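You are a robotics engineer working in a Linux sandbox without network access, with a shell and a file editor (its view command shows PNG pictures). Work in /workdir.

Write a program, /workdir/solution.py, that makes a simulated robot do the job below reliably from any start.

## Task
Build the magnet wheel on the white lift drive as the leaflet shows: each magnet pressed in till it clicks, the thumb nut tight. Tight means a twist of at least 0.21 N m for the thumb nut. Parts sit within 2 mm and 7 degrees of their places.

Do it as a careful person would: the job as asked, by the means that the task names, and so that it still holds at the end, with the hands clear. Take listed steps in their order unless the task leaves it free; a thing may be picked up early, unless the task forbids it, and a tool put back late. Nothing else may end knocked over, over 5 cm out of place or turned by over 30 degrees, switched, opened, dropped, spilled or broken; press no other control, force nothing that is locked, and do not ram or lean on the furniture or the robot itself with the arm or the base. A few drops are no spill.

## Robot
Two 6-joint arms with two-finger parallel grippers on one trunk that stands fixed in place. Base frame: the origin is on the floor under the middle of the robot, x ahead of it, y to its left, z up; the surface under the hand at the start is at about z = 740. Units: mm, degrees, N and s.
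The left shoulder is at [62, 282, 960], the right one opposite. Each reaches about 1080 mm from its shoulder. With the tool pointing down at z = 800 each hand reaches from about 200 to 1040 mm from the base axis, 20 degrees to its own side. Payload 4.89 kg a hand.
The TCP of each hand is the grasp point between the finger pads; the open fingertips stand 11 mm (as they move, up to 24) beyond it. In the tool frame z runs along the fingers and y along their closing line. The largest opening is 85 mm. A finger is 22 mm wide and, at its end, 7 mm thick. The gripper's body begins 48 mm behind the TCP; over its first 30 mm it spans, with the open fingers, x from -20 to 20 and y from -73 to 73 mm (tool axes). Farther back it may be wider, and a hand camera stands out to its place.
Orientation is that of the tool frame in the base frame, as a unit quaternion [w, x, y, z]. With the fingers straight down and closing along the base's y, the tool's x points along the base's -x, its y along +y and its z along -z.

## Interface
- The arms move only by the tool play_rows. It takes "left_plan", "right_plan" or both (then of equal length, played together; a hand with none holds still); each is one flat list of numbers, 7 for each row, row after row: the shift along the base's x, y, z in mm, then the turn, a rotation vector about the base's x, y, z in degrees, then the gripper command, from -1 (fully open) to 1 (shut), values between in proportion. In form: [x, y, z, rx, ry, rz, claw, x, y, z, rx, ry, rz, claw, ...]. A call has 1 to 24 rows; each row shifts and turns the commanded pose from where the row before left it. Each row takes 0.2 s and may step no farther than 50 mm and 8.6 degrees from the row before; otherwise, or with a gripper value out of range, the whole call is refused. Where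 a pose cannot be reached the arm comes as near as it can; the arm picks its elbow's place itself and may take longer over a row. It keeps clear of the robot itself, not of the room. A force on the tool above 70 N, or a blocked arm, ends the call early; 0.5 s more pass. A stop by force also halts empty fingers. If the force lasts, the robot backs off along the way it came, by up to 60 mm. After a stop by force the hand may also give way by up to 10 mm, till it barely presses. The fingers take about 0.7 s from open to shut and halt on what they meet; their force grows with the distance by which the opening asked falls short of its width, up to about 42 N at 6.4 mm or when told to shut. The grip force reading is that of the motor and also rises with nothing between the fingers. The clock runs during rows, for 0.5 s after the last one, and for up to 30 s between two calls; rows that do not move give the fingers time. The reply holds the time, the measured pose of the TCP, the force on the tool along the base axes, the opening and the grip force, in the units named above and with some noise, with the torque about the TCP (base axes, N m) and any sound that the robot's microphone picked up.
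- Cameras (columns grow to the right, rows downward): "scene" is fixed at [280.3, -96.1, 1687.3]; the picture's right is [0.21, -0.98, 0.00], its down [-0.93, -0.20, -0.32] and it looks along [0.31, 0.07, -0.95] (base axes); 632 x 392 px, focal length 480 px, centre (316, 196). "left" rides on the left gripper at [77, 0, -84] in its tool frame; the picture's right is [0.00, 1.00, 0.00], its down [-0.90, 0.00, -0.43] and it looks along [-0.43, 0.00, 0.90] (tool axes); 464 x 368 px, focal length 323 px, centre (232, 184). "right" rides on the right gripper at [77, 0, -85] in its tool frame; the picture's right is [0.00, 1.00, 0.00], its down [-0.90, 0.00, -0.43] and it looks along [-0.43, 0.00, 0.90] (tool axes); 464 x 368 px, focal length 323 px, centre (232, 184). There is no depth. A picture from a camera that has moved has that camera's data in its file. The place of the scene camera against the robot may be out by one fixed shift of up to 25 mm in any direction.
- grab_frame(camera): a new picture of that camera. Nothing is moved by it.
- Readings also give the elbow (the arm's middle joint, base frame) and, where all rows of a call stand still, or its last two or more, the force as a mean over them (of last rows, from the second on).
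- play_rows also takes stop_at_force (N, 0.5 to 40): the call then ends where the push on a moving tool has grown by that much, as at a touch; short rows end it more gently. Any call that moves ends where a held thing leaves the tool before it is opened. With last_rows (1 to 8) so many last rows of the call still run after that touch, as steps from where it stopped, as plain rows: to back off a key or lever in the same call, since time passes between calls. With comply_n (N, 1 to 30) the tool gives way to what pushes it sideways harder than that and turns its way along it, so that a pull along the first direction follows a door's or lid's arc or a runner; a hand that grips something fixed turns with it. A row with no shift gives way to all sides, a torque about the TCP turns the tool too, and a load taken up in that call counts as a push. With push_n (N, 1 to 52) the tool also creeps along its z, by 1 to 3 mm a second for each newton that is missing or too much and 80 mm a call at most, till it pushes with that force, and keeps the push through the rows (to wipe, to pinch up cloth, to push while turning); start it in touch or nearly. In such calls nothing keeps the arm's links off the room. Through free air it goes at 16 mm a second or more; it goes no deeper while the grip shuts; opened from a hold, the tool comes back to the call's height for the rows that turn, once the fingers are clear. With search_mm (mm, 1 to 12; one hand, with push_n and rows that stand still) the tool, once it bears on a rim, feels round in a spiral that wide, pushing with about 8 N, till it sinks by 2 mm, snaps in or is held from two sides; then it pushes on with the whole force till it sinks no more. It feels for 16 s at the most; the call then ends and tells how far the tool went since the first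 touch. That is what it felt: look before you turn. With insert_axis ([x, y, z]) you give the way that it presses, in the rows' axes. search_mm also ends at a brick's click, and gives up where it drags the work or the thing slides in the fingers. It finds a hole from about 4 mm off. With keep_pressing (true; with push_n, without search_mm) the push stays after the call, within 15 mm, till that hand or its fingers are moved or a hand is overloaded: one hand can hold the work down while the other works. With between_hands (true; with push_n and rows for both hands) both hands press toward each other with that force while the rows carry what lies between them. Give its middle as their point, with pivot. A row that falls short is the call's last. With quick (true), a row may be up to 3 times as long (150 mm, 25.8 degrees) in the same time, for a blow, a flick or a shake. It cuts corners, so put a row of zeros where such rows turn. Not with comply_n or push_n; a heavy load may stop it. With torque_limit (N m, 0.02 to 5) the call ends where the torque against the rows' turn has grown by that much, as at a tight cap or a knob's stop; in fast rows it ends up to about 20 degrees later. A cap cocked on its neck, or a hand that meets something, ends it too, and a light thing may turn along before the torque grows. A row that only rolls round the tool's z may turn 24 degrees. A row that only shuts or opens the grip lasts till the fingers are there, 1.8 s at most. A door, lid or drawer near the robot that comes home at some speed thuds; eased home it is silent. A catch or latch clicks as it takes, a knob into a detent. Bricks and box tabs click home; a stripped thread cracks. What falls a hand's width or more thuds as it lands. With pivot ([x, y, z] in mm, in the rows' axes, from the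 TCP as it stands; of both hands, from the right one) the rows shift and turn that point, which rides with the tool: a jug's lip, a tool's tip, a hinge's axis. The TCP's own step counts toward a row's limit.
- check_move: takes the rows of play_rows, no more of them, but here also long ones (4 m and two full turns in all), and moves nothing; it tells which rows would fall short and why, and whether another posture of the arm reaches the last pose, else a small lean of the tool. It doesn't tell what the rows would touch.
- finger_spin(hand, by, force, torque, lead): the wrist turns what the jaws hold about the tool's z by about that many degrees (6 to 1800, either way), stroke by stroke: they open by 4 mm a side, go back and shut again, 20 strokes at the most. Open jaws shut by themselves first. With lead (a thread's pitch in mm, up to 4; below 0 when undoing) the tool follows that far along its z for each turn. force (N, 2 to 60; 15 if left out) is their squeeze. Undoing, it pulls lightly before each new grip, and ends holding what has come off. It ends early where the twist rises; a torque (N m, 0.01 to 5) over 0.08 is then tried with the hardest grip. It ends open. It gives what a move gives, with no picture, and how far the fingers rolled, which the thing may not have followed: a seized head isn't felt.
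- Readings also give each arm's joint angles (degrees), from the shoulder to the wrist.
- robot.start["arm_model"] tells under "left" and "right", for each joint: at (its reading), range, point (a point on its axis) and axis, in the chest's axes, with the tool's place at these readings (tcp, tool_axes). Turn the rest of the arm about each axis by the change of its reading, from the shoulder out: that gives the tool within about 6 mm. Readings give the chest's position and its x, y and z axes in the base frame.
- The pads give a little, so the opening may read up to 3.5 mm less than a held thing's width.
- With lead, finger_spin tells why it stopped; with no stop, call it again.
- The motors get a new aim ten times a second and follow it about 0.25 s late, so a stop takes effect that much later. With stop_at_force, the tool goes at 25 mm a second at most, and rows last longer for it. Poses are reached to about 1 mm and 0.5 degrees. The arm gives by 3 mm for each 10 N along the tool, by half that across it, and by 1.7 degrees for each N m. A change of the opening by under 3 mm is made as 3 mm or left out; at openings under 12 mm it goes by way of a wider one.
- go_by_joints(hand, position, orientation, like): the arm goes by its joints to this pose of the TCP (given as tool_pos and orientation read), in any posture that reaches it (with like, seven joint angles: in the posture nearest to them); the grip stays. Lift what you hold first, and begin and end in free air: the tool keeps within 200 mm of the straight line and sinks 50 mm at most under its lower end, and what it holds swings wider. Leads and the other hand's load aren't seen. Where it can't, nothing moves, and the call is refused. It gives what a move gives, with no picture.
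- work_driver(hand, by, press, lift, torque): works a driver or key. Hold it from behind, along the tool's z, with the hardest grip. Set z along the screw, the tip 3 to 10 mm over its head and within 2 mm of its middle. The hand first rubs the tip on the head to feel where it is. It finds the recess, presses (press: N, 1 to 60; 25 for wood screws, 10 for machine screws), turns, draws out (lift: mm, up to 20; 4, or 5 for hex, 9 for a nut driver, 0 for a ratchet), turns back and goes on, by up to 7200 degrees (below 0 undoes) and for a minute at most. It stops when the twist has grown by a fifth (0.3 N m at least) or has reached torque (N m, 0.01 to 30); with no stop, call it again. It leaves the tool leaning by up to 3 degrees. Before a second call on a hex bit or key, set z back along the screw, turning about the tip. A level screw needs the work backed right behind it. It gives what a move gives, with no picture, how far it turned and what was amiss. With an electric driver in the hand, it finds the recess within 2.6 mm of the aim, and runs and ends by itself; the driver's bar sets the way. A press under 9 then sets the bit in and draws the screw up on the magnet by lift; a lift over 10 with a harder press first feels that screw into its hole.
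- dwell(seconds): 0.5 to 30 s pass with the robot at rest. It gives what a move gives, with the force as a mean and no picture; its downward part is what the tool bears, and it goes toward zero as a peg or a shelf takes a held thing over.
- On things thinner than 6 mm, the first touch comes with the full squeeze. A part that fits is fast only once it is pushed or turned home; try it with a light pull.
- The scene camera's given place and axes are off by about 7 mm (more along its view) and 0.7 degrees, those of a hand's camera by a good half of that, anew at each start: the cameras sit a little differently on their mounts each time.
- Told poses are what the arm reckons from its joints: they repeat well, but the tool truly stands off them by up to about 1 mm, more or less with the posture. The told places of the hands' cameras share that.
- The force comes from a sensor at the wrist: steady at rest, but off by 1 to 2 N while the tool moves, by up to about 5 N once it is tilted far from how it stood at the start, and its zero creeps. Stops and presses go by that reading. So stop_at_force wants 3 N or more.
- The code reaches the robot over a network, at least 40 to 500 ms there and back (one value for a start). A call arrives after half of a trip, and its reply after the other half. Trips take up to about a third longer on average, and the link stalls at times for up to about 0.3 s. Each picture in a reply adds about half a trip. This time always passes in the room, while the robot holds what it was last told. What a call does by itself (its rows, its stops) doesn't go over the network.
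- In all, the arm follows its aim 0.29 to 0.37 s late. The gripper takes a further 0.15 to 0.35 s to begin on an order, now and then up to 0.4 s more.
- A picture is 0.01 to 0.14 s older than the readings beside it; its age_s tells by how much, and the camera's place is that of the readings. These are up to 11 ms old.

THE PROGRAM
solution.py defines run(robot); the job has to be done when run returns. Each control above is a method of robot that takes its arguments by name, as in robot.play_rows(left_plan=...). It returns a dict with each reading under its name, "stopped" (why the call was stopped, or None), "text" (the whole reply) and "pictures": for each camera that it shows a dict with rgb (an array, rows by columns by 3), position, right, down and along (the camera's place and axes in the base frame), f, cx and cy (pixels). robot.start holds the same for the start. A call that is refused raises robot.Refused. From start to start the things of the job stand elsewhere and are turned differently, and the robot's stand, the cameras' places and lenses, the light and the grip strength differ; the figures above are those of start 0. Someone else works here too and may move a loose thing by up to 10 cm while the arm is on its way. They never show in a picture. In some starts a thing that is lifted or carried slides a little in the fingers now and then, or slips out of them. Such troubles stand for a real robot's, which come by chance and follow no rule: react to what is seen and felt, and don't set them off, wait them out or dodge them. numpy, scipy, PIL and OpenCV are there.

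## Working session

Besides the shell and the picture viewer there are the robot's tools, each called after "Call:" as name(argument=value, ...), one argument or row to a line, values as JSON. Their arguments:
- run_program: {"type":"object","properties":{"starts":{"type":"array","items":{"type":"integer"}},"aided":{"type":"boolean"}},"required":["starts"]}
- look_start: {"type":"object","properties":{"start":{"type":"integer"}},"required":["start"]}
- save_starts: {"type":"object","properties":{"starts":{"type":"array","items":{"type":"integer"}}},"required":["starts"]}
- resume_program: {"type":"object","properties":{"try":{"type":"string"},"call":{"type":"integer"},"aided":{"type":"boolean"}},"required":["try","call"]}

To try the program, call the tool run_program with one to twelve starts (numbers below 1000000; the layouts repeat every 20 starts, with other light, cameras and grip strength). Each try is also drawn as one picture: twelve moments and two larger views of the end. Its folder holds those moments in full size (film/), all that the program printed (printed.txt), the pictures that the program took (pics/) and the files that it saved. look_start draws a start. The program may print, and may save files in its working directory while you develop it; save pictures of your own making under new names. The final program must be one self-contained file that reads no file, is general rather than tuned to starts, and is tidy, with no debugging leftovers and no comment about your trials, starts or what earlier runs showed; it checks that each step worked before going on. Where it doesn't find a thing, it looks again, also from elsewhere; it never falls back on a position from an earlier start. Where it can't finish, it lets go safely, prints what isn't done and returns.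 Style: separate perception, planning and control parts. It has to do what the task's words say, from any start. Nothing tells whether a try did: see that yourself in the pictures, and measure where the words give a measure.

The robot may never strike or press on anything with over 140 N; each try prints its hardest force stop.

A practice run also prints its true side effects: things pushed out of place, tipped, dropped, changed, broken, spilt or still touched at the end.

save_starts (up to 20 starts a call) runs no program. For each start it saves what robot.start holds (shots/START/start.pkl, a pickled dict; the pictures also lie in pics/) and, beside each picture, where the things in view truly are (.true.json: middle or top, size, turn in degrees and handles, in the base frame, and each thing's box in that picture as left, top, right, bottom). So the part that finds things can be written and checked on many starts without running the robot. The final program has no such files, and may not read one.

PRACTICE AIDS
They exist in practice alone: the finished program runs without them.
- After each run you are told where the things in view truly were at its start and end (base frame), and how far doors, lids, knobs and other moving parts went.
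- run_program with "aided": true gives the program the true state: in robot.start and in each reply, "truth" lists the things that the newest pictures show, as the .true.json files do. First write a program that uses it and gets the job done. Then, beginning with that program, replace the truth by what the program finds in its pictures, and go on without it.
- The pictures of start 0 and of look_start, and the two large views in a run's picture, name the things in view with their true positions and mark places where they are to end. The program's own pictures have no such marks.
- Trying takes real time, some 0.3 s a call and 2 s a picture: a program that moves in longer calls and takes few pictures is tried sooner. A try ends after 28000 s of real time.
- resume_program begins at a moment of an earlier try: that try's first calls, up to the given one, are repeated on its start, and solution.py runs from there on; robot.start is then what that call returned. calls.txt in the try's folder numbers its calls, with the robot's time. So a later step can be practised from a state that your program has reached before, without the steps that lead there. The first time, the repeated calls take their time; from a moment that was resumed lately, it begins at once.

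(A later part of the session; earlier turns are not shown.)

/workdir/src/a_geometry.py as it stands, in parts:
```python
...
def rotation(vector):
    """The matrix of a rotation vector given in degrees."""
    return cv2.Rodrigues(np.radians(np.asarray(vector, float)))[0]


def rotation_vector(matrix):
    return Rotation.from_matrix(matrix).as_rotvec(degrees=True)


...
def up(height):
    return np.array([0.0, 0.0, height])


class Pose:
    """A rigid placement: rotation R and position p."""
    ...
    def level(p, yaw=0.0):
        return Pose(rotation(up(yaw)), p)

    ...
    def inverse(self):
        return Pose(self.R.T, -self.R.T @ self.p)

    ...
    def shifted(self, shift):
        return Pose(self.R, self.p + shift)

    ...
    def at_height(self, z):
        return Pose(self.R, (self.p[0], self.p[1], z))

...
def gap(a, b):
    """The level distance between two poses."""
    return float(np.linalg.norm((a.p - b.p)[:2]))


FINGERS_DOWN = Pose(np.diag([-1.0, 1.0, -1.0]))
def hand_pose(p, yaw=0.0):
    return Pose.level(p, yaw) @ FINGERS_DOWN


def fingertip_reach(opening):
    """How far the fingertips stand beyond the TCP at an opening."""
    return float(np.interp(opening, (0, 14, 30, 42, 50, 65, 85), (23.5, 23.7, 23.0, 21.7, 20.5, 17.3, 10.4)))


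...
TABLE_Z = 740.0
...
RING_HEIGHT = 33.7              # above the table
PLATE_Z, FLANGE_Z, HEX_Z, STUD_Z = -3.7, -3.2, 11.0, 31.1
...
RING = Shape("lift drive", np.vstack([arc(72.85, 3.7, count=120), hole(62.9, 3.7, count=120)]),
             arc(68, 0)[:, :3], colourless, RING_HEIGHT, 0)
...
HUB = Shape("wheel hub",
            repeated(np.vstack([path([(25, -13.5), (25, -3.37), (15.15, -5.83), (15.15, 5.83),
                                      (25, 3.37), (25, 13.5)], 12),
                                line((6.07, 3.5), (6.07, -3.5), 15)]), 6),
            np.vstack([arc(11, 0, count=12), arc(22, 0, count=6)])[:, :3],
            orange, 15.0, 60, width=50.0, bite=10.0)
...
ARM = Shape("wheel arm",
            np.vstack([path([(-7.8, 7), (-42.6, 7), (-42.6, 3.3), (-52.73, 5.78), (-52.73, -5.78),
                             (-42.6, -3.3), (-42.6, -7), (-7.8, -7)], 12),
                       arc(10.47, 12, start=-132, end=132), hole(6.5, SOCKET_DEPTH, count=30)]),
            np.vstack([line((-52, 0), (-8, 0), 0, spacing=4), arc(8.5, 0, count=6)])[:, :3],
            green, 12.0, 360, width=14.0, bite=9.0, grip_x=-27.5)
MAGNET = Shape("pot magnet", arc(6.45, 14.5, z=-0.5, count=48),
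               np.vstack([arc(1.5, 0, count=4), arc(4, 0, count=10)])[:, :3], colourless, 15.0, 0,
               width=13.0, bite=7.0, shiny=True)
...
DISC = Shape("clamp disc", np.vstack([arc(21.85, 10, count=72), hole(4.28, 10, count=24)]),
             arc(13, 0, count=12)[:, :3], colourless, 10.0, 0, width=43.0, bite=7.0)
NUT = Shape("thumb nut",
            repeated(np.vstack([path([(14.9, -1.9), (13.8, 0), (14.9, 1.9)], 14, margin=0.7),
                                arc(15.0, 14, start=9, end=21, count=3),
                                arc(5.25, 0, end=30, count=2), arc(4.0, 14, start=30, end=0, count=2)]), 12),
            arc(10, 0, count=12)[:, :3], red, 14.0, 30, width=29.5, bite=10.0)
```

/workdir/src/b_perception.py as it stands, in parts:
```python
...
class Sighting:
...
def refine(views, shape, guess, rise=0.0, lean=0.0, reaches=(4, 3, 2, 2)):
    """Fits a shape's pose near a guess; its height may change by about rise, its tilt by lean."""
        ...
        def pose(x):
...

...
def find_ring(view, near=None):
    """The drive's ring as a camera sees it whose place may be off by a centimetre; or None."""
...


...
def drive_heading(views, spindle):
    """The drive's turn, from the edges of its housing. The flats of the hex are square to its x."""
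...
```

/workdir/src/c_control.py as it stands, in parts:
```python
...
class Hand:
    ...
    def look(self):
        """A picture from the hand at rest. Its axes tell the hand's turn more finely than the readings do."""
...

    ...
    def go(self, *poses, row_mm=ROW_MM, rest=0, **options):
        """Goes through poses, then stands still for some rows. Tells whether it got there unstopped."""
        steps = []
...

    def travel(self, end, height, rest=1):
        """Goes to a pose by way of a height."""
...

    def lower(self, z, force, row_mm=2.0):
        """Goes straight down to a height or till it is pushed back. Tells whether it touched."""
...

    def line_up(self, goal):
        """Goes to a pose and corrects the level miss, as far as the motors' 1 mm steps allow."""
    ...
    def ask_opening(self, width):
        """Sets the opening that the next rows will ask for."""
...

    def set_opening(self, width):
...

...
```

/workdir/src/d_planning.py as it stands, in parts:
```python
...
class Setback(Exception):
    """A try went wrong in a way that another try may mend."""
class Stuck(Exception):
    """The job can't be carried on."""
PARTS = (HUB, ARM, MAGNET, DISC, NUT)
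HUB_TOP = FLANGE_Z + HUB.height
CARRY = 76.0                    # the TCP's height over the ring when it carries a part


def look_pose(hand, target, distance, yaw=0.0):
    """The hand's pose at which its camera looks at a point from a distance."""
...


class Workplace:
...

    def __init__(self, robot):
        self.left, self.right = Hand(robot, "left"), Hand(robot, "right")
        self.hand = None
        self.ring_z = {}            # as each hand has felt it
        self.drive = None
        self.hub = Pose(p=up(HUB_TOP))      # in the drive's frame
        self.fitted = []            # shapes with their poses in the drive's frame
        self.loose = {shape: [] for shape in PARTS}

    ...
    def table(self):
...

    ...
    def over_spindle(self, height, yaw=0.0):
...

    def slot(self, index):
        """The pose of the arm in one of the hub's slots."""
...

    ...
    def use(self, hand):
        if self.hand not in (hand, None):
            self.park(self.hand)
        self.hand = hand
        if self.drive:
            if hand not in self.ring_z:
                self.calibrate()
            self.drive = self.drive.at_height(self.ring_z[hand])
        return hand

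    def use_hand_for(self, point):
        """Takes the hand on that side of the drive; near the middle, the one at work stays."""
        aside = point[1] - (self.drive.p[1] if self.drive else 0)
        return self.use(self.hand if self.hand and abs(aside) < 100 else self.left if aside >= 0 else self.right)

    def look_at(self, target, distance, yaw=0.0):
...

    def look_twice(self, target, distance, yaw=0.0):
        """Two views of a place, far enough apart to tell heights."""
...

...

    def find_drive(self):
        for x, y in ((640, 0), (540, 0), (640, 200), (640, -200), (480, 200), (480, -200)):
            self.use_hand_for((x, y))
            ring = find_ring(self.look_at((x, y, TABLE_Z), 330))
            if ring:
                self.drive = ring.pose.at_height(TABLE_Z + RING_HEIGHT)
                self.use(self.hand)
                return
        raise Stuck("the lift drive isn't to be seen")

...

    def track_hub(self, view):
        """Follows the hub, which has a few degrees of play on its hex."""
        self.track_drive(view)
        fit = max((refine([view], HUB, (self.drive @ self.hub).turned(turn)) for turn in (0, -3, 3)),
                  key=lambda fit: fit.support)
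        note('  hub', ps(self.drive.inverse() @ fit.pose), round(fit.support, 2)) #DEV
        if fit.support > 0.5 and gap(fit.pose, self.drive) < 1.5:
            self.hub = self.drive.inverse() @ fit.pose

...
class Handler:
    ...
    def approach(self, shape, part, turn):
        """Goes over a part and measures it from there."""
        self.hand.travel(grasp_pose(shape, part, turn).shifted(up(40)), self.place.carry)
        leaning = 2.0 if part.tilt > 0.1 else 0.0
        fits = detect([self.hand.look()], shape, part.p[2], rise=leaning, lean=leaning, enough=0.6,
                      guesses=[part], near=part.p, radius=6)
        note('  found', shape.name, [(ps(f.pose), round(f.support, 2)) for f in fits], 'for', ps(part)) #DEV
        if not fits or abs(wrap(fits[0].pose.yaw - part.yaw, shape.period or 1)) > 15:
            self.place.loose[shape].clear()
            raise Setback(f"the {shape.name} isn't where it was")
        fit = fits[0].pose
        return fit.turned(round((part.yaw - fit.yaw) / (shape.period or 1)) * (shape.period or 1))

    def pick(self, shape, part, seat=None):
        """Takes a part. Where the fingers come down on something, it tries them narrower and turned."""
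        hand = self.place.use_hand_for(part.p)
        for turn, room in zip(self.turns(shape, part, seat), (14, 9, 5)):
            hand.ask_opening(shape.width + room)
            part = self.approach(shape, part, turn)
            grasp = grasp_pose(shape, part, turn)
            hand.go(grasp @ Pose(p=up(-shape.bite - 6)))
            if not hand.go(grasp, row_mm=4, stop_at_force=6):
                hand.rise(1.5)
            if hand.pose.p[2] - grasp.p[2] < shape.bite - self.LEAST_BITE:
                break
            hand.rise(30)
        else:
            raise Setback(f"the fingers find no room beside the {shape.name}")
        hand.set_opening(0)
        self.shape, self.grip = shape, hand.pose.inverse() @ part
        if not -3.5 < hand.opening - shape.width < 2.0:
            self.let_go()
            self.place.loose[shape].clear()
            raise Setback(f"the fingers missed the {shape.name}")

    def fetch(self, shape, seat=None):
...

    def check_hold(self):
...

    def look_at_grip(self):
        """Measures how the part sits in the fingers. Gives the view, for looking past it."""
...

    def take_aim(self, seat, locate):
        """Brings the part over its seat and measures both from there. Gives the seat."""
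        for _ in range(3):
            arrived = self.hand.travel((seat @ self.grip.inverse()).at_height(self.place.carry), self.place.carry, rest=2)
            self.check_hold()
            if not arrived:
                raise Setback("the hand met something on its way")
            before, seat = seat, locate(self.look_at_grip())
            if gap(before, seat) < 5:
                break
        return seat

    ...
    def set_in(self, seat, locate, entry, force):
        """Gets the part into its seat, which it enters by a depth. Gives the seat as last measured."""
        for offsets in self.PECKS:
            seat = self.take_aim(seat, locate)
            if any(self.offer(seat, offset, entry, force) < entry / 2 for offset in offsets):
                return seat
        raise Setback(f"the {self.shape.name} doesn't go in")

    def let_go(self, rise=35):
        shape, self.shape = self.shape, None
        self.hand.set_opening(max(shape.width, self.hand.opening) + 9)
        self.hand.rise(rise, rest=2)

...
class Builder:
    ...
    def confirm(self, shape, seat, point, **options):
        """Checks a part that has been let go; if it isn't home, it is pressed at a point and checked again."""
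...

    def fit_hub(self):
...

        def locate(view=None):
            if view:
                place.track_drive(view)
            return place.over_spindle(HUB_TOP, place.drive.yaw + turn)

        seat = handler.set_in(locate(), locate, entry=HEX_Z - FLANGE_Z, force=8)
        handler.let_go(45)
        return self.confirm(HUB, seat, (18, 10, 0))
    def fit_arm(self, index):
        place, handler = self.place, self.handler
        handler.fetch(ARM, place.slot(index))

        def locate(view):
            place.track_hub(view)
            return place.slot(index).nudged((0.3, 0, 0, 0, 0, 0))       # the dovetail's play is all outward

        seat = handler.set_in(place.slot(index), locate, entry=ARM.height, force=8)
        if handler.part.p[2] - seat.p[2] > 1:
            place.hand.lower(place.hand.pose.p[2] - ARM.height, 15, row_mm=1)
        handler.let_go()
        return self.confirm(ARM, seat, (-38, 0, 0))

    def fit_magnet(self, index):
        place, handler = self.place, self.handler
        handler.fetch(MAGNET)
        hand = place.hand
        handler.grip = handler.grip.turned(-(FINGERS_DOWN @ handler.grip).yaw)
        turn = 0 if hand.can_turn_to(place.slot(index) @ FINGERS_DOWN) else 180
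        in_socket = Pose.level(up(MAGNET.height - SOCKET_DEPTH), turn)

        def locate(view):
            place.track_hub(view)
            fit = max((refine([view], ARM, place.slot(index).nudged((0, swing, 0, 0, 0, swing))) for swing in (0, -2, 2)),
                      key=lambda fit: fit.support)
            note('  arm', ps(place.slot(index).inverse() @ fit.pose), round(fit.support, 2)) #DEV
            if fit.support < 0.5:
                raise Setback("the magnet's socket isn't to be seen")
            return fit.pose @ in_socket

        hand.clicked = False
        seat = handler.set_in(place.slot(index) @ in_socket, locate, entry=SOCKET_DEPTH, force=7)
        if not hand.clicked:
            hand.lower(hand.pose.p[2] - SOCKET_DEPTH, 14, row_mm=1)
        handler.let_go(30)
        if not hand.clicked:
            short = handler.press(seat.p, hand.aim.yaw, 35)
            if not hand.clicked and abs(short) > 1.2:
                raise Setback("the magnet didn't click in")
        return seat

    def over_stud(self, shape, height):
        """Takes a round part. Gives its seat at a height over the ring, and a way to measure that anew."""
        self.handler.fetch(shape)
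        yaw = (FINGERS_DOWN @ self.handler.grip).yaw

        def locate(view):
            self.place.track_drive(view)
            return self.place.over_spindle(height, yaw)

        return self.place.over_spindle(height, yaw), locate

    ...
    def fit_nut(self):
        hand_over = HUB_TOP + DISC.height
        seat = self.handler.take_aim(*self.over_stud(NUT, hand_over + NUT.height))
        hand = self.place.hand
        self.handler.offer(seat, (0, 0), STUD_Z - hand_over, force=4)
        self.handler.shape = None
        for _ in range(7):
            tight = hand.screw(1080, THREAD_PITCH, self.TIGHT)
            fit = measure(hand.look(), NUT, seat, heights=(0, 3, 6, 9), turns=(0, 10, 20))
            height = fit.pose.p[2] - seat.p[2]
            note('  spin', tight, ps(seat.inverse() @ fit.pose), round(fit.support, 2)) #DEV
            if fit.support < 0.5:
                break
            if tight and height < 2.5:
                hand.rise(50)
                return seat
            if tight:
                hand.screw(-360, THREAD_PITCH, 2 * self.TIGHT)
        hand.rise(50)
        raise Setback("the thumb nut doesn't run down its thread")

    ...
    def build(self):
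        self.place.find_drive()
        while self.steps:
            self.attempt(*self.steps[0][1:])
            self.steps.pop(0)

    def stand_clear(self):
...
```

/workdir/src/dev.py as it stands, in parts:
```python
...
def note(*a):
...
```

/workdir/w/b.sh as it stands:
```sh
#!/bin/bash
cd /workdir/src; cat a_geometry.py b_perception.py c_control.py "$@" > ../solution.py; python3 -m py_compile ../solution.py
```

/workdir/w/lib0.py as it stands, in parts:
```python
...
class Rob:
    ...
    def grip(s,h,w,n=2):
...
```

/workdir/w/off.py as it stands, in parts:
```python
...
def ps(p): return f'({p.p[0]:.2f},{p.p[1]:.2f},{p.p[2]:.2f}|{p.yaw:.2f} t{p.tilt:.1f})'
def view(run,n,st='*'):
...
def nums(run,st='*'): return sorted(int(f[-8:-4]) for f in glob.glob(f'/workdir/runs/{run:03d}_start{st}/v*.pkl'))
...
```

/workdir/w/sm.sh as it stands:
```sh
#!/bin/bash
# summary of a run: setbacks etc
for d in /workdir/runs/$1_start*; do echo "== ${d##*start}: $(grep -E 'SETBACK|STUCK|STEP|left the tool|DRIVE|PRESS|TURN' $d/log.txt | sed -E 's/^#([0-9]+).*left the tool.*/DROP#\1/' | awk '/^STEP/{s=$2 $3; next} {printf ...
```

Call:
run_program(
  starts=[15,16,17,18,19,20,21,22],
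)

```text
start 15: the program ran to its end; ended at 720 s after 240 calls; force stops 0; side effects: none; picture: runs/016_start15/film.png
truly, at the start (base frame, mm): lift drive middle [607.0, 20.0, 772.0], turned 73.0 degrees; wheel hub middle [708.0, -176.0, 751.0], turned -79.0 degrees; wheel arm middle [593.0, 312.0, 750.0], turned -86.0 degrees; wheel arm middle [593.0, 208.0, 750.0], turned 84.0 degrees; wheel arm middle [655.0, 312.0, 750.0], turned -96.0 degrees; wheel arm middle [655.0, 208.0, 750.0], turned 95.0 degrees; wheel arm middle [717.0, 312.0, 750.0], turned -82.0 degrees; wheel arm middle [717.0, 208.0, 750.0], turned 88.0 degrees; clamp disc middle [704.0, -252.0, 749.0], turned -93.0 degrees; pot magnet middle [593.0, -191.0, 751.0], turned 87.0 degrees; pot magnet middle [591.0, -241.0, 751.0], turned 87.0 degrees; pot magnet middle [588.0, -290.0, 751.0], turned 87.0 degrees; pot magnet middle [639.0, -193.0, 751.0], turned 87.0 degrees; pot magnet middle [637.0, -243.0, 751.0], turned 87.0 degrees; pot magnet middle [634.0, -293.0, 751.0], turned 87.0 degrees; thumb nut middle [701.0, -320.0, 751.0], turned 87.0 degrees
truly, at the end (base frame, mm): lift drive middle [606.0, 20.0, 772.0], turned 72.0 degrees; wheel hub middle [600.0, 21.0, 778.0], turned -109.0 degrees; wheel arm middle [647.0, 31.0, 780.0], turned 11.0 degrees; wheel arm middle [569.0, 57.0, 780.0], turned 132.0 degrees; wheel arm middle [632.0, -14.0, 780.0], turned -47.0 degrees; wheel arm middle [585.0, -23.0, 780.0], turned -109.0 degrees; wheel arm middle [554.0, 12.0, 780.0], turned -169.0 degrees; wheel arm middle [615.0, 66.0, 780.0], turned 72.0 degrees; clamp disc middle [600.0, 21.0, 791.0], turned -94.0 degrees; pot magnet middle [621.0, 86.0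, 787.0], turned 159.0 degrees; pot magnet middle [578.0, -43.0, 787.0], turned -22.0 degrees; pot magnet middle [647.0, -29.0, 787.0], turned 40.0 degrees; pot magnet middle [668.0, 35.0, 787.0], turned 98.0 degrees; pot magnet middle [554.0, 72.0, 787.0], turned -141.0 degrees; pot magnet middle [533.0, 8.0, 787.0], turned -83.0 degrees; thumb nut middle [600.0, 21.0, 803.0], turned 61.0 degrees
The magnet wheel is built and its nut is tight.

start 16: the program ran to its end; ended at 663 s after 250 calls; force stops 0; side effects: none; picture: runs/016_start16/film.png
truly, at the start (base frame, mm): lift drive middle [626.0, 29.0, 772.0], turned -93.0 degrees; wheel hub middle [698.0, -143.0, 751.0], turned -68.0 degrees; wheel arm middle [593.0, 312.0, 750.0], turned -86.0 degrees; wheel arm middle [593.0, 208.0, 750.0], turned 84.0 degrees; wheel arm middle [655.0, 312.0, 750.0], turned -96.0 degrees; wheel arm middle [655.0, 208.0, 750.0], turned 95.0 degrees; wheel arm middle [717.0, 312.0, 750.0], turned -82.0 degrees; wheel arm middle [717.0, 208.0, 750.0], turned 88.0 degrees; clamp disc middle [709.0, -218.0, 749.0], turned -82.0 degrees; pot magnet middle [588.0, -178.0, 751.0], turned 98.0 degrees; pot magnet middle [595.0, -228.0, 751.0], turned 98.0 degrees; pot magnet middle [602.0, -277.0, 751.0], turned 98.0 degrees; pot magnet middle [634.0, -172.0, 751.0], turned 98.0 degrees; pot magnet middle [641.0, -221.0, 751.0], turned 98.0 degrees; pot magnet middle [648.0, -271.0, 751.0], turned 98.0 degrees; thumb nut middle [718.0, -285.0, 751.0], turned 98.0 degrees
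truly, at the end (base frame, mm): lift drive middle [701.0, 49.0, 772.0], turned -94.0 degrees; wheel hub middle [707.0, 49.0, 778.0], turned -97.0 degrees; wheel arm middle [664.0, 31.0, 780.0], turned -158.0 degrees; wheel arm middle [751.0, 68.0, 780.0], turned 24.0 degrees; wheel arm middle [702.0, 2.0, 780.0], turned -95.0 degrees; wheel arm middle [712.0, 96.0, 780.0], turned 83.0 degrees; wheel arm middle [745.0, 21.0, 780.0], turned -37.0 degrees; wheel arm middle [669.0, 78.0, 780.0], turned 142.0 degrees; clamp disc middle [707.0, 49.0, 791.0], turned -82.0 degrees; pot magnet middle [715.0, 117.0, 787.0], turned -179.0 degrees; pot magnet middle [770.0, 77.0, 787.0], turned 122.0 degrees; pot magnet middle [652.0, 91.0, 787.0], turned -120.0 degrees; pot magnet middle [762.0, 8.0, 787.0], turned 62.0 degrees; pot magnet middle [644.0, 23.0, 787.0], turned 120.0 degrees; pot magnet middle [700.0, -19.0, 787.0], turned 3.0 degrees; thumb nut middle [707.0, 49.0, 803.0], turned 65.0 degrees
The magnet wheel is built and its nut is tight.

start 17: the program ran to its end; ended at 685 s after 251 calls; force stops 0; side effects: none; picture: runs/016_start17/film.png
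truly, at the start (base frame, mm): lift drive middle [597.0, 19.0, 772.0], turned -97.0 degrees; wheel hub middle [662.0, -155.0, 751.0], turned -73.0 degrees; wheel arm middle [543.0, 312.0, 750.0], turned -86.0 degrees; wheel arm middle [543.0, 208.0, 750.0], turned 84.0 degrees; wheel arm middle [605.0, 312.0, 750.0], turned -96.0 degrees; wheel arm middle [605.0, 208.0, 750.0], turned 95.0 degrees; wheel arm middle [667.0, 312.0, 750.0], turned -82.0 degrees; wheel arm middle [667.0, 208.0, 750.0], turned 88.0 degrees; clamp disc middle [666.0, -231.0, 749.0], turned -87.0 degrees; pot magnet middle [549.0, -182.0, 751.0], turned 93.0 degrees; pot magnet middle [552.0, -232.0, 751.0], turned 93.0 degrees; pot magnet middle [555.0, -282.0, 751.0], turned 93.0 degrees; pot magnet middle [595.0, -179.0, 751.0], turned 93.0 degrees; pot magnet middle [598.0, -229.0, 751.0], turned 93.0 degrees; pot magnet middle [601.0, -279.0, 751.0], turned 93.0 degrees; thumb nut middle [671.0, -299.0, 751.0], turned 93.0 degrees
truly, at the end (base frame, mm): lift drive middle [596.0, 18.0, 772.0], turned -97.0 degrees; wheel hub middle [602.0, 18.0, 778.0], turned -97.0 degrees; wheel arm middle [558.0, -1.0, 780.0], turned -158.0 degrees; wheel arm middle [596.0, -29.0, 780.0], turned -96.0 degrees; wheel arm middle [564.0, 47.0, 780.0], turned 142.0 degrees; wheel arm middle [639.0, -11.0, 780.0], turned -38.0 degrees; wheel arm middle [646.0, 36.0, 780.0], turned 23.0 degrees; wheel arm middle [608.0, 65.0, 780.0], turned 82.0 degrees; clamp disc middle [602.0, 17.0, 791.0], turned -86.0 degrees; pot magnet middle [656.0, -24.0, 787.0], turned 56.0 degrees; pot magnet middle [665.0, 44.0, 787.0], turned 117.0 degrees; pot magnet middle [611.0, 86.0, 787.0], turned 177.0 degrees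; pot magnet middle [594.0, -50.0, 787.0], turned -3.0 degrees; pot magnet middle [548.0, 60.0, 787.0], turned -124.0 degrees; pot magnet middle [538.0, -9.0, 787.0], turned 115.0 degrees; thumb nut middle [602.0, 17.0, 803.0], turned 65.0 degrees
The magnet wheel is built and its nut is tight.

start 18: the program ran to its end; ended at 652 s after 235 calls; force stops 0; side effects: none; picture: runs/016_start18/film.png
truly, at the start (base frame, mm): lift drive middle [557.0, 19.0, 772.0], turned 106.0 degrees; wheel hub middle [663.0, -166.0, 751.0], turned -71.0 degrees; wheel arm middle [543.0, 312.0, 750.0], turned -86.0 degrees; wheel arm middle [543.0, 208.0, 750.0], turned 84.0 degrees; wheel arm middle [605.0, 312.0, 750.0], turned -96.0 degrees; wheel arm middle [605.0, 208.0, 750.0], turned 95.0 degrees; wheel arm middle [667.0, 312.0, 750.0], turned -82.0 degrees; wheel arm middle [667.0, 208.0, 750.0], turned 88.0 degrees; clamp disc middle [670.0, -242.0, 749.0], turned -85.0 degrees; pot magnet middle [551.0, -197.0, 751.0], turned 95.0 degrees; pot magnet middle [556.0, -247.0, 751.0], turned 95.0 degrees; pot magnet middle [560.0, -296.0, 751.0], turned 95.0 degrees; pot magnet middle [597.0, -193.0, 751.0], turned 95.0 degrees; pot magnet middle [602.0, -242.0, 751.0], turned 95.0 degrees; pot magnet middle [606.0, -292.0, 751.0], turned 95.0 degrees; thumb nut middle [676.0, -310.0, 751.0], turned 95.0 degrees
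truly, at the end (base frame, mm): lift drive middle [556.0, 19.0, 772.0], turned 106.0 degrees; wheel hub middle [550.0, 17.0, 778.0], turned -77.0 degrees; wheel arm middle [585.0, 49.0, 780.0], turned 42.0 degrees; wheel arm middle [505.0, 30.0, 780.0], turned 165.0 degrees; wheel arm middle [595.0, 4.0, 780.0], turned -16.0 degrees; wheel arm middle [539.0, 62.0, 780.0], turned 105.0 degrees; wheel arm middle [517.0, -16.0, 780.0], turned -135.0 degrees; wheel arm middle [561.0, -29.0, 780.0], turned -76.0 degrees; clamp disc middle [551.0, 17.0, 791.0], turned -85.0 degrees; pot magnet middle [566.0, -49.0, 787.0], turned 20.0 degrees; pot magnet middle [616.0, -2.0, 787.0], turned 79.0 degrees; pot magnet middle [601.0, 63.0, 787.0], turned 138.0 degrees; pot magnet middle [534.0, 83.0, 787.0], turned -159.0 degrees; pot magnet middle [484.0, 35.0, 787.0], turned -99.0 degrees; pot magnet middle [502.0, -31.0, 787.0], turned -39.0 degrees; thumb nut middle [550.0, 17.0, 803.0], turned 74.0 degrees
The magnet wheel is built and its nut is tight.

start 19: the program ran to its end; ended at 756 s after 270 calls; force stops 0; side effects: none; picture: runs/016_start19/film.png
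truly, at the start (base frame, mm): lift drive middle [670.0, -15.0, 772.0], turned -92.0 degrees; wheel hub middle [699.0, -233.0, 751.0], turned -74.0 degrees; wheel arm middle [593.0, 262.0, 750.0], turned -86.0 degrees; wheel arm middle [593.0, 158.0, 750.0], turned 84.0 degrees; wheel arm middle [655.0, 262.0, 750.0], turned -96.0 degrees; wheel arm middle [655.0, 158.0, 750.0], turned 95.0 degrees; wheel arm middle [717.0, 262.0, 750.0], turned -82.0 degrees; wheel arm middle [717.0, 158.0, 750.0], turned 88.0 degrees; clamp disc middle [702.0, -309.0, 749.0], turned -88.0 degrees; pot magnet middle [586.0, -257.0, 751.0], turned 92.0 degrees; pot magnet middle [588.0, -307.0, 751.0], turned 92.0 degrees; pot magnet middle [589.0, -357.0, 751.0], turned 92.0 degrees; pot magnet middle [632.0, -255.0, 751.0], turned 92.0 degrees; pot magnet middle [634.0, -305.0, 751.0], turned 92.0 degrees; pot magnet middle [635.0, -355.0, 751.0], turned 92.0 degrees; thumb nut middle [704.0, -377.0, 751.0], turned 92.0 degrees
truly, at the end (base frame, mm): lift drive middle [669.0, -16.0, 772.0], turned -92.0 degrees; wheel hub middle [675.0, -16.0, 778.0], turned -93.0 degrees; wheel arm middle [634.0, -37.0, 780.0], turned -153.0 degrees; wheel arm middle [635.0, 10.0, 780.0], turned 147.0 degrees; wheel arm middle [717.0, 5.0, 780.0], turned 27.0 degrees; wheel arm middle [716.0, -42.0, 780.0], turned -32.0 degrees; wheel arm middle [678.0, 31.0, 780.0], turned 87.0 degrees; wheel arm middle [673.0, -63.0, 780.0], turned -92.0 degrees; clamp disc middle [675.0, -16.0, 791.0], turned -88.0 degrees; pot magnet middle [615.0, -47.0, 787.0], turned 119.0 degrees; pot magnet middle [679.0, 52.0, 787.0], turned 179.0 degrees; pot magnet middle [736.0, 15.0, 787.0], turned 118.0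 degrees; pot magnet middle [673.0, -84.0, 787.0], turned 0.0 degrees; pot magnet middle [733.0, -53.0, 787.0], turned 60.0 degrees; pot magnet middle [618.0, 21.0, 787.0], turned -121.0 degrees; thumb nut middle [675.0, -16.0, 803.0], turned 73.0 degrees
The magnet wheel is built and its nut is tight.

start 20: the program ran to its end; ended at 620 s after 241 calls; force stops 0; side effects: none; picture: runs/016_start20/film.png
truly, at the start (base frame, mm): lift drive middle [576.0, 21.0, 772.0], turned 98.0 degrees; wheel hub middle [664.0, -175.0, 751.0], turned -83.0 degrees; wheel arm middle [543.0, 312.0, 750.0], turned -86.0 degrees; wheel arm middle [543.0, 208.0, 750.0], turned 84.0 degrees; wheel arm middle [605.0, 312.0, 750.0], turned -96.0 degrees; wheel arm middle [605.0, 208.0, 750.0], turned 95.0 degrees; wheel arm middle [667.0, 312.0, 750.0], turned -82.0 degrees; wheel arm middle [667.0, 208.0, 750.0], turned 88.0 degrees; clamp disc middle [654.0, -250.0, 749.0], turned -97.0 degrees; pot magnet middle [548.0, -180.0, 751.0], turned 83.0 degrees; pot magnet middle [542.0, -230.0, 751.0], turned 83.0 degrees; pot magnet middle [536.0, -279.0, 751.0], turned 83.0 degrees; pot magnet middle [594.0, -186.0, 751.0], turned 83.0 degrees; pot magnet middle [588.0, -236.0, 751.0], turned 83.0 degrees; pot magnet middle [581.0, -285.0, 751.0], turned 83.0 degrees; thumb nut middle [646.0, -318.0, 751.0], turned 83.0 degrees
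truly, at the end (base frame, mm): lift drive middle [643.0, -2.0, 772.0], turned 100.0 degrees; wheel hub middle [637.0, -4.0, 778.0], turned -82.0 degrees; wheel arm middle [675.0, 25.0, 780.0], turned 36.0 degrees; wheel arm middle [630.0, 43.0, 780.0], turned 99.0 degrees; wheel arm middle [681.0, -21.0, 780.0], turned -22.0 degrees; wheel arm middle [593.0, 14.0, 780.0], turned 158.0 degrees; wheel arm middle [644.0, -51.0, 780.0], turned -82.0 degrees; wheel arm middle [599.0, -33.0, 780.0], turned -142.0 degrees; clamp disc middle [638.0, -3.0, 791.0], turned -98.0 degrees; pot magnet middle [647.0, -72.0, 787.0], turned 1.0 degrees; pot magnet middle [701.0, -29.0, 787.0], turned 60.0 degrees; pot magnet middle [583.0, -46.0, 787.0], turned -59.0 degrees; pot magnet middle [626.0, 64.0, 787.0], turned -178.0 degrees; pot magnet middle [573.0, 22.0, 787.0], turned -118.0 degrees; pot magnet middle [692.0, 37.0, 787.0], turned 119.0 degrees; thumb nut middle [637.0, -4.0, 803.0], turned 74.0 degrees
The magnet wheel is built and its nut is tight.

start 21: the program ran to its end; ended at 660 s after 257 calls; force stops 0; side effects: none; picture: runs/016_start21/film.png
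truly, at the start (base frame, mm): lift drive middle [696.0, 68.0, 772.0], turned -19.0 degrees; wheel hub middle [757.0, -120.0, 751.0], turned -78.0 degrees; wheel arm middle [643.0, 362.0, 750.0], turned -86.0 degrees; wheel arm middle [643.0, 258.0, 750.0], turned 84.0 degrees; wheel arm middle [705.0, 362.0, 750.0], turned -96.0 degrees; wheel arm middle [705.0, 258.0, 750.0], turned 95.0 degrees; wheel arm middle [767.0, 362.0, 750.0], turned -82.0 degrees; wheel arm middle [767.0, 258.0, 750.0], turned 88.0 degrees; clamp disc middle [754.0, -196.0, 749.0], turned -92.0 degrees; pot magnet middle [642.0, -136.0, 751.0], turned 88.0 degrees; pot magnet middle [641.0, -186.0, 751.0], turned 88.0 degrees; pot magnet middle [639.0, -236.0, 751.0], turned 88.0 degrees; pot magnet middle [688.0, -138.0, 751.0], turned 88.0 degrees; pot magnet middle [687.0, -188.0, 751.0], turned 88.0 degrees; pot magnet middle [685.0, -238.0, 751.0], turned 88.0 degrees; thumb nut middle [752.0, -264.0, 751.0], turned 88.0 degrees
truly, at the end (base frame, mm): lift drive middle [696.0, 69.0, 772.0], turned -19.0 degrees; wheel hub middle [698.0, 74.0, 778.0], turned -80.0 degrees; wheel arm middle [654.0, 90.0, 780.0], turned 161.0 degrees; wheel arm middle [743.0, 58.0, 780.0], turned -19.0 degrees; wheel arm middle [689.0, 122.0, 780.0], turned 101.0 degrees; wheel arm middle [734.0, 105.0, 780.0], turned 41.0 degrees; wheel arm middle [706.0, 28.0, 780.0], turned -80.0 degrees; wheel arm middle [661.0, 44.0, 780.0], turned -140.0 degrees; clamp disc middle [698.0, 74.0, 791.0], turned -104.0 degrees; pot magnet middle [685.0, 142.0, 787.0], turned -171.0 degrees; pot magnet middle [762.0, 51.0, 787.0], turned 69.0 degrees; pot magnet middle [750.0, 119.0, 787.0], turned 129.0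 degrees; pot magnet middle [709.0, 7.0, 787.0], turned -5.0 degrees; pot magnet middle [634.0, 97.0, 787.0], turned -111.0 degrees; pot magnet middle [645.0, 30.0, 787.0], turned -53.0 degrees; thumb nut middle [698.0, 74.0, 803.0], turned 68.0 degrees
The magnet wheel is built and its nut is tight.

start 22: the program ran to its end; ended at 781 s after 283 calls; force stops 0; side effects: none; picture: runs/016_start22/film.png
truly, at the start (base frame, mm): lift drive middle [648.0, -37.0, 772.0], turned -78.0 degrees; wheel hub middle [713.0, -229.0, 751.0], turned -83.0 degrees; wheel arm middle [593.0, 262.0, 750.0], turned -86.0 degrees; wheel arm middle [593.0, 158.0, 750.0], turned 84.0 degrees; wheel arm middle [655.0, 262.0, 750.0], turned -96.0 degrees; wheel arm middle [655.0, 158.0, 750.0], turned 95.0 degrees; wheel arm middle [717.0, 262.0, 750.0], turned -82.0 degrees; wheel arm middle [717.0, 158.0, 750.0], turned 88.0 degrees; clamp disc middle [703.0, -304.0, 749.0], turned -97.0 degrees; pot magnet middle [598.0, -234.0, 751.0], turned 83.0 degrees; pot magnet middle [591.0, -283.0, 751.0], turned 83.0 degrees; pot magnet middle [585.0, -333.0, 751.0], turned 83.0 degrees; pot magnet middle [643.0, -240.0, 751.0], turned 83.0 degrees; pot magnet middle [637.0, -289.0, 751.0], turned 83.0 degrees; pot magnet middle [630.0, -339.0, 751.0], turned 83.0 degrees; thumb nut middle [695.0, -372.0, 751.0], turned 83.0 degrees
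truly, at the end (base frame, mm): lift drive middle [648.0, -37.0, 772.0], turned -78.0 degrees; wheel hub middle [654.0, -36.0, 778.0], turned -82.0 degrees; wheel arm middle [617.0, -65.0, 780.0], turned -142.0 degrees; wheel arm middle [611.0, -19.0, 780.0], turned 158.0 degrees; wheel arm middle [690.0, -6.0, 780.0], turned 41.0 degrees; wheel arm middle [662.0, -82.0, 780.0], turned -80.0 degrees; wheel arm middle [647.0, 10.0, 780.0], turned 98.0 degrees; wheel arm middle [698.0, -53.0, 780.0], turned -20.0 degrees; clamp disc middle [654.0, -36.0, 791.0], turned -98.0 degrees; pot magnet middle [600.0, -78.0, 787.0], turned -60.0 degrees; pot magnet middle [591.0, -11.0, 787.0], turned -120.0 degrees; pot magnet middle [666.0, -103.0, 787.0], turned 3.0 degrees; pot magnet middle [645.0, 31.0, 787.0], turned -180.0 degrees; pot magnet middle [706.0, 8.0, 787.0], turned 123.0 degrees; pot magnet middle [718.0, -60.0, 787.0], turned 62.0 degrees; thumb nut middle [654.0, -36.0, 803.0], turned 61.0 degrees
Setback: the wheel arm isn't where it was.
The magnet wheel is built and its nut is tight.
```

```bash
cd /workdir/w; ./sm.sh 016 | grep -v ': $'; python3 pk.py 16 | head -8; for s in 16 20; do grep -E '^#|CAL' ../runs/016_start$s/log.txt | head -21 | sed -E "s/ M\[[^]]*\]//; s/stopped in row [0-9]+ \((right|left) hand\)//" | grep -v grab | cut -c1-130 | sed -n '1,7p'; grep CAL ../runs/016_start$s/log.txt; python3 - <<E
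from off import *
for n in nums(16,$s)[:9]:
    v=view(16,n,$s); r=find_ring(v); print(n, ps(r.pose)[:24] if r else None, end='; ')
print()
E
done
```

```text
== 22: [arm(0)] wheel arm isn't where it was; 
15 hub:1 arm:111111 magnet:111221 disc:1 nut:1
16 hub:1 arm:111111 magnet:121123 disc:1 nut:1
17 hub:1 arm:111111 magnet:112243 disc:1 nut:1
18 hub:1 arm:111111 magnet:111111 disc:1 nut:1
19 hub:1 arm:111111 magnet:111112 disc:1 nut:1
20 hub:1 arm:111111 magnet:112211 disc:1 nut:1
21 hub:1 arm:111111 magnet:212111 disc:1 nut:1
22 hub:1 arm:0111111 magnet:111112 disc:1 nut:1
#1 2.3 play l n8  [575.3, -2.0, 954.7] y-0.0 t0.1 F[-0.3, -0.9, 0.5] w85.2 g0.1 
#3 5.9 play l n5  [622.9, 27.5, 870.6] y-0.0 t0.1 F[-0.3, -1.6, 0.6] w85.2 g0.1 
#5 10.3 play l n4  [593.9, 29.2, 803.4] y-0.0 t0.1 F[-0.3, -0.3, 0.0] w0.0 g17.1 
#6 13.7 play l n21 {'stop_at_force': 4} [594.4, 28.7, 793.5] y0.1 t0.1 F[-1.2, -1.2, 0.6] w0.0 g14.6 : TOUCH
#7 14.9 play l n2  [594.3, 29.0, 849.7] y0.1 t0.1 F[-0.6, -0.7, 0.6] w0.0 g17.7 
#8 16.6 play l n4  [622.8, 72.5, 870.6] y0.0 t0.2 F[-0.1, -1.5, -0.1] w84.8 g0.0 
#10 22.9 play l n15  [630.3, 41.6, 825.6] y99.8 t0.4 F[-0.3, -0.7, 0.5] w84.8 g0.0 
CAL left 6 [-0.72  0.86 -4.1 ] [ 0.08 -0.26 -0.2 ] 0.9527363184079602 (632.41,28.91,773.70|-93.29 t0.0) 0.8568281938325991
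CAL right 6 [ 1.48  0.82 -5.43] [-0.06  0.21  0.25] 0.9121510673234812 (707.24,48.35,774.00|-93.95 t0.0) 0.6201716738197425
2 (632.21,29.19,770.07|-0.; 4 (631.81,28.77,769.68|-0.; 9 (631.95,29.24,769.31|-0.; 11 (632.55,28.51,769.66|-0.; 13 (631.85,28.79,770.03|-0.; 15 (632.52,29.44,769.76|-0.; 17 (632.23,29.28,769.85|-0.; 19 (631.91,28.54,769.66|-0.; 22 (708.34,46.95,768.58|-0.; 
#1 2.3 play l n8  [573.4, -0.9, 953.7] y-0.0 t0.0 F[0.1, 0.3, 0.0] w85.1 g0.0 
#3 5.5 play l n5  [561.4, 21.4, 871.0] y-0.0 t0.0 F[0.0, -0.3, 0.3] w85.1 g0.1 
#5 8.9 play l n4  [533.9, 22.2, 802.9] y-0.0 t0.2 F[0.0, -0.2, 0.5] w0.0 g29.1 
#6 12.1 play l n20 {'stop_at_force': 4} [533.6, 22.1, 793.9] y-0.0 t0.2 F[0.0, 0.0, 0.9] w0.0 g28.4 : TOUCH
#7 13.1 play l n2  [533.3, 22.1, 849.9] y-0.0 t0.0 F[0.0, -0.2, -0.4] w0.0 g29.2 
#8 14.6 play l n4  [561.7, 66.6, 870.8] y0.0 t0.3 F[0.0, -0.3, -0.5] w84.7 g0.0 
#10 20.9 play l n15  [569.5, 33.8, 825.7] y100.0 t0.3 F[-0.1, 0.4, 0.4] w84.7 g0.0 
CAL left 6 [ 1.92 -2.33 -3.15] [-0.21  0.11  0.01] 0.9533169533169533 (570.46,20.00,774.10|97.31 t0.0) 0.8559498956158664
CAL right 6 [ 4.8  -2.07 -6.08] [-0.24 -0.02 -0.12] 0.9381611065907242 (637.09,-3.33,774.20|100.25 t0.0) 0.7920997920997921
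2 (571.52,21.81,770.17|-0.; 4 (571.69,22.03,770.42|-0.; 9 (571.57,21.83,770.47|-0.; 11 (568.24,20.95,770.73|-0.; 13 (571.83,21.99,770.49|-0.; 15 (572.28,18.28,770.55|-0.; 17 (572.66,20.31,770.14|-0.; 19 (569.89,22.27,770.44|-0.; 22 (640.73,-1.36,767.15|-0.; 
```

```bash
cd /workdir/src; python3 - <<'E'
s=open('d_planning.py').read()
old=s[s.index("    def find_drive(self):"):s.index("    def track_hub(self")]
new='''    def sight_drive(self):
        """Where the ring is, from high up: first where it was last seen, then across the table."""
        places = [self.drive.p[:2]] if self.drive else []
        for x, y in places + [(640, 0), (540, 0), (640, 200), (640, -200), (480, 200), (480, -200)]:
            ring = find_ring(self.look_at((x, y, TABLE_Z), 330, 0))
            if ring:
                return ring.pose.at_height(self.ring_z.get(self.hand, TABLE_Z + RING_HEIGHT))
        raise Stuck("the lift drive isn't to be seen")

    def feel_drive(self, spindle):
        """The spindle's pose with its height as the fingertips feel it on the drive's top; or None."""
        hand = self.hand
        hand.ask_opening(0)
        over = hand_pose(spindle.p + (-38, 0, fingertip_reach(0) + 5))
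        hand.travel(over.at_height(spindle.p[2] + CARRY), spindle.p[2] + CARRY)
        clear = not hand.lower(over.p[2], 4, row_mm=5)
        touched = clear and hand.lower(over.p[2] - 18, 4, row_mm=1)
        height = hand.pose.p[2] - fingertip_reach(0) - PLATE_Z
        hand.go(hand.aim.at_height(spindle.p[2] + CARRY))
        hand.ask_opening(85)
        return spindle.at_height(height) if touched else None

    def calibrate(self):
        """Ties the camera of the hand at work to its fingertips, by touching the drive and circling it."""
        hand = self.hand
        for _ in range(3):
            spindle = self.feel_drive(self.sight_drive())
            views, rings = [], []
            for yaw, distance, aside in self.ROUND_THE_DRIVE if spindle else ():
                hand.go(look_pose(hand, spindle.p + aside, distance, yaw), rest=2)
                view = hand.look()
                ring = find_ring(view, spindle.p)
                if ring and gap(ring.pose, spindle) < 20:
                    views.append(view)
                    rings.append(ring.pose)
            if len(views) >= 4:
                mount, fit = calibrate(views, rings, spindle.p[2])
                for view in views:
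                    view.camera = view.tool @ mount
                note('CAL', hand.side, len(views), mount.p - hand.told_mount.p, rotation_vector(hand.told_mount.R.T @ mount.R), fit.support, ps(fit.pose), drive_heading(views, fit.pose).support) #DEV
                if fit.support > 0.7:
                    hand.mount, self.ring_z[hand] = mount, spindle.p[2]
                    self.drive = drive_heading(views, fit.pose).pose
                    return
        raise Stuck("the lift drive couldn't be measured")

    def find_drive_again(self):
        """Measures the drive's place and turn anew, in case someone has moved it."""
        spindle = self.sight_drive()
        views = [self.look_at(spindle.p, 210, yaw) for yaw in (-40, 40)]
        fit = refine(views, RING, spindle, reaches=(8, 6, 4, 3, 2))
        if fit.support > 0.4 and gap(fit.pose, self.drive) > 3:
            self.drive = drive_heading(views, fit.pose).pose
            note('DRIVE MOVED', ps(self.drive)) #DEV

    def track_drive(self, view):
        """Follows small shifts of the drive. Tells whether it is still about where it was."""
        fit = refine([view], RING, self.drive, reaches=(6, 4, 3, 2))
        note('  ring', ps(self.drive.inverse() @ fit.pose), round(fit.support, 2)) #DEV
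        if fit.support > 0.35:
            self.drive = fit.pose
        return fit.support > 0.35

'''
s=s.replace(old,new)
s=s.replace('''        self.track_drive(view)
        fit = max((refine([view], HUB''','''        fit = max((refine([view], HUB''')
s=s.replace('''    def __init__(self, robot):
        self.left, self.right''','''    # The hand's turn, the camera's distance and its aim beside the spindle, for calibrating.
    ROUND_THE_DRIVE = ((0, 200, (0, 45, 0)), (100, 150, (0, 0, 0)), (50, 190, (0, 0, 0)),
                       (0, 140, (0, -25, 0)), (-100, 150, (0, 0, 0)), (-50, 210, (-40, 0, 0)))

    def __init__(self, robot):
        self.left, self.right''')
s=s.replace('''        if self.drive:
            if hand not in self.ring_z:
                self.calibrate()
            self.drive = self.drive.at_height(self.ring_z[hand])
        return hand''','''        if hand not in self.ring_z:
            self.calibrate()
        self.drive = self.drive.at_height(self.ring_z[hand])
        return hand''')
s=s.replace('''        aside = point[1] - (self.drive.p[1] if self.drive else 0)
        return self.use(self.hand if self.hand and abs(aside) < 100 else self.left if aside >= 0 else self.right)''','''        aside = point[1] - self.drive.p[1]
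        return self.use(self.hand if abs(aside) < 100 else self.left if aside > 0 else self.right)''')
s=s.replace("        self.place.find_drive()\n","        self.place.use(self.place.left)\n")
s=s.replace("(x, y, TABLE_Z), 330, 0))","(x, y, TABLE_Z), 330))")

old=s[s.index("    def take_aim("):s.index("    def let_go(")]
new='''    def take_aim(self, locate):
        """Brings the part over its seat and measures both from there. Gives the seat.

        locate() tells where the seat should be, and locate(view) where a picture shows it.
        """
        place = self.place
        for _ in range(4):
            seat = locate()
            arrived = self.hand.travel((seat @ self.grip.inverse()).at_height(place.carry), place.carry, rest=2)
            self.check_hold()
            if not arrived:
                raise Setback("the hand met something on its way")
            view = self.look_at_grip()
            if place.track_drive(view):
                return locate(view)
            place.find_drive_again()
        raise Setback("the lift drive isn't where it was")

    def offer(self, seat, offset, entry, force):
        """Lowers the part at an offset from its seat till it meets something. Gives how high it stays."""
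        goal = seat @ Pose(p=(*offset, 0)) @ self.grip.inverse()
        self.hand.line_up(goal.shifted(up(entry + 2.5)))
        e = seat.inverse() @ self.part #DEV
        touched = self.hand.lower(goal.p[2] - 5, force, row_mm=1)
        note('  PECK', self.shape.name, offset, ps(e), '->', ps(seat.inverse() @ self.part), touched, self.hand.clicked) #DEV
        self.check_hold()
        if not touched and not self.hand.clicked:
            raise Setback(f"the {self.shape.name} meets nothing where its seat should be")
        return self.hand.pose.p[2] - goal.p[2]

    def set_in(self, locate, entry, force):
        """Gets the part into its seat, which it enters by a depth. Gives the seat as last measured."""
        self.hand.clicked = False
        for offsets in self.PECKS:
            seat = self.take_aim(locate)
            if any(self.offer(seat, offset, entry, force) < entry / 2 or self.hand.clicked for offset in offsets):
                return seat
        raise Setback(f"the {self.shape.name} doesn't go in")

'''
s=s.replace(old,new)

s=s.replace('''
        def locate(view=None):
            if view:
                place.track_drive(view)
            return place.over_spindle(HUB_TOP, place.drive.yaw + turn)

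        seat = handler.set_in(locate(), locate, entry=HEX_Z - FLANGE_Z, force=8)''','''        seat = handler.set_in(lambda view=None: place.over_spindle(HUB_TOP, place.drive.yaw + turn),
                              entry=HEX_Z - FLANGE_Z, force=8)''')
s=s.replace('''        def locate(view):
            place.track_hub(view)
            return place.slot(index).nudged''','''        def locate(view=None):
            if view:
                place.track_hub(view)
            return place.slot(index).nudged''')
s=s.replace("handler.set_in(place.slot(index), locate, entry=ARM.height","handler.set_in(locate, entry=ARM.height")
s=s.replace('''        def locate(view):
            place.track_hub(view)
            fit = max(''','''        def locate(view=None):
            if not view:
                return place.slot(index) @ in_socket
            place.track_hub(view)
            fit = max(''')
s=s.replace('''        hand.clicked = False
        seat = handler.set_in(place.slot(index) @ in_socket, locate,''','''        seat = handler.set_in(locate,''')
old=s[s.index("    def over_stud("):s.index("        self.handler.shape = None\n        for _ in range(7)")]
new='''    def fetch_for_stud(self, shape, height):
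        """Takes a part that goes over the stud at any turn. Gives what tells its seat."""
        self.handler.fetch(shape)
        yaw = (FINGERS_DOWN @ self.handler.grip).yaw
        return lambda view=None: self.place.over_spindle(height, yaw)

    def fit_disc(self):
        seat = self.handler.set_in(self.fetch_for_stud(DISC, DISC_TOP), entry=STUD_Z - HUB_TOP, force=5)
        self.handler.let_go(45)
        return self.confirm(DISC, seat, (-16, 0, 0))

    def fit_nut(self):
        seat = self.handler.take_aim(self.fetch_for_stud(NUT, DISC_TOP + NUT.height))
        hand = self.place.hand
        self.handler.offer(seat, (0, 0), STUD_Z - DISC_TOP, force=4)
'''
s=s.replace(old,new)
s=s.replace("HUB_TOP = FLANGE_Z + HUB.height\n","HUB_TOP = FLANGE_Z + HUB.height\nDISC_TOP = HUB_TOP + DISC.height\n")
s=s.replace('''        self.hand.clicked = False
        for offsets in self.PECKS:''','''        for offsets in self.PECKS:''')
s=s.replace('''        hand.set_opening(0)
        self.shape, self.grip = shape''','''        hand.set_opening(0)
        hand.clicked = False
        self.shape, self.grip = shape''')
s=s.replace('''            place.loose[shape].clear()
            place.find_drive_again()''','''            place.loose[shape].clear()
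            place.hand.ask_opening(85)
            place.find_drive_again()''')
open('d_planning.py','w').write(s)
E
cat > x5.py <<'E'


# ---- experiment: drop parts on purpose and look at them
def _exp(robot):
    b = Builder(robot); pl, h = b.place, b.handler
    pl.use(pl.left)
    def tip_drop(shape, spot, tilt_vec, height):
        h.fetch(shape, Pose.level(spot, 0)); hand = h.hand
        goal = hand_pose(np.array(spot) + up(height), 0)
        hand.travel(goal.shifted(up(40)), pl.carry)
        hand.go(Pose(rotation(tilt_vec) @ goal.R, goal.p), rest=1)
        hand.set_opening(60); h.shape = None
        hand.go(goal.shifted(up(40)))
    T = pl.table
    tip_drop(ARM, (420, 300, T), (60, 0, 0), 75)
    tip_drop(ARM, (420, 200, T), (75, 0, 0), 110)
    tip_drop(ARM, (420, 100, T), (0, -60, 0), 110)
    tip_drop(ARM, (420, 10, T), (80, 0, 0), 150)
    for y in (250, 60):
        pl.look_twice(np.array([420, y, T]), 260)
    tip_drop(HUB, (420, -90, T), (-80, 0, 0), 130)
    tip_drop(MAGNET, (430, -190, T), (0, -45, 0), 45)
    tip_drop(MAGNET, (430, -290, T), (0, 0, 0), 110)
    tip_drop(MAGNET, (*(pl.drive.p[:2] + (-30, 0)), T), (0, -45, 0), 100)
    tip_drop(MAGNET, (640, -290, T), (0, -45, 0), 60)
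    tip_drop(NUT, (380, -380, T), (0, -70, 0), 90)
    for y in (-100, -300):
        pl.look_twice(np.array([420, y, T]), 260)
    pl.look_twice(pl.drive.p, 230); pl.look_twice(np.array([620, -240, T]), 260)
    b.stand_clear()
run = _exp
E
/workdir/w/b.sh d_planning.py x5.py dev.py
```

```text
(no output)
```

Call:
run_program(
  starts=[7],
  aided=true,
)

```text
start 7: the program ran to its end; ended at 328 s after 161 calls; force stops 0; side effects: none; picture: runs/017_start7/film.png
truly, at the start (base frame, mm): lift drive middle [582.0, 8.0, 772.0], turned -97.0 degrees; wheel hub middle [642.0, -165.0, 751.0], turned -66.0 degrees; wheel arm middle [543.0, 312.0, 750.0], turned -86.0 degrees; wheel arm middle [543.0, 208.0, 750.0], turned 84.0 degrees; wheel arm middle [605.0, 312.0, 750.0], turned -96.0 degrees; wheel arm middle [605.0, 208.0, 750.0], turned 95.0 degrees; wheel arm middle [667.0, 312.0, 750.0], turned -82.0 degrees; wheel arm middle [667.0, 208.0, 750.0], turned 88.0 degrees; clamp disc middle [654.0, -240.0, 749.0], turned -80.0 degrees; pot magnet middle [533.0, -204.0, 751.0], turned 100.0 degrees; pot magnet middle [541.0, -253.0, 751.0], turned 100.0 degrees; pot magnet middle [549.0, -302.0, 751.0], turned 100.0 degrees; pot magnet middle [578.0, -196.0, 751.0], turned 100.0 degrees; pot magnet middle [586.0, -246.0, 751.0], turned 100.0 degrees; pot magnet middle [595.0, -295.0, 751.0], turned 100.0 degrees; thumb nut middle [666.0, -307.0, 751.0], turned 100.0 degrees
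truly, at the end (base frame, mm): lift drive middle [582.0, 8.0, 772.0], turned -97.0 degrees; wheel hub middle [342.0, -80.0, 765.0], turned -152.0 degrees; wheel arm middle [543.0, 312.0, 750.0], turned -86.0 degrees; wheel arm middle [526.0, 218.0, 750.0], turned 71.0 degrees; wheel arm middle [605.0, 312.0, 750.0], turned -96.0 degrees; wheel arm middle [582.0, 123.0, 749.0], turned 138.0 degrees; wheel arm middle [409.0, 42.0, 746.0], turned -69.0 degrees; wheel arm middle [417.0, 309.0, 746.0], turned -66.0 degrees; clamp disc middle [655.0, -240.0, 749.0], turned -81.0 degrees; pot magnet middle [533.0, -204.0, 751.0], turned 100.0 degrees; pot magnet middle [630.0, -220.0, 750.0], turned -173.0 degrees; pot magnet middle [549.0, -302.0, 751.0], turned 100.0 degrees; pot magnet middle [440.0, -196.0, 747.0], turned 121.0 degrees; pot magnet middle [551.0, 6.0, 777.0], turned 96.0 degrees; pot magnet middle [429.0, -334.0, 747.0], turned 179.0 degrees; thumb nut middle [373.0, -379.0, 747.0], turned 91.0 degrees
```

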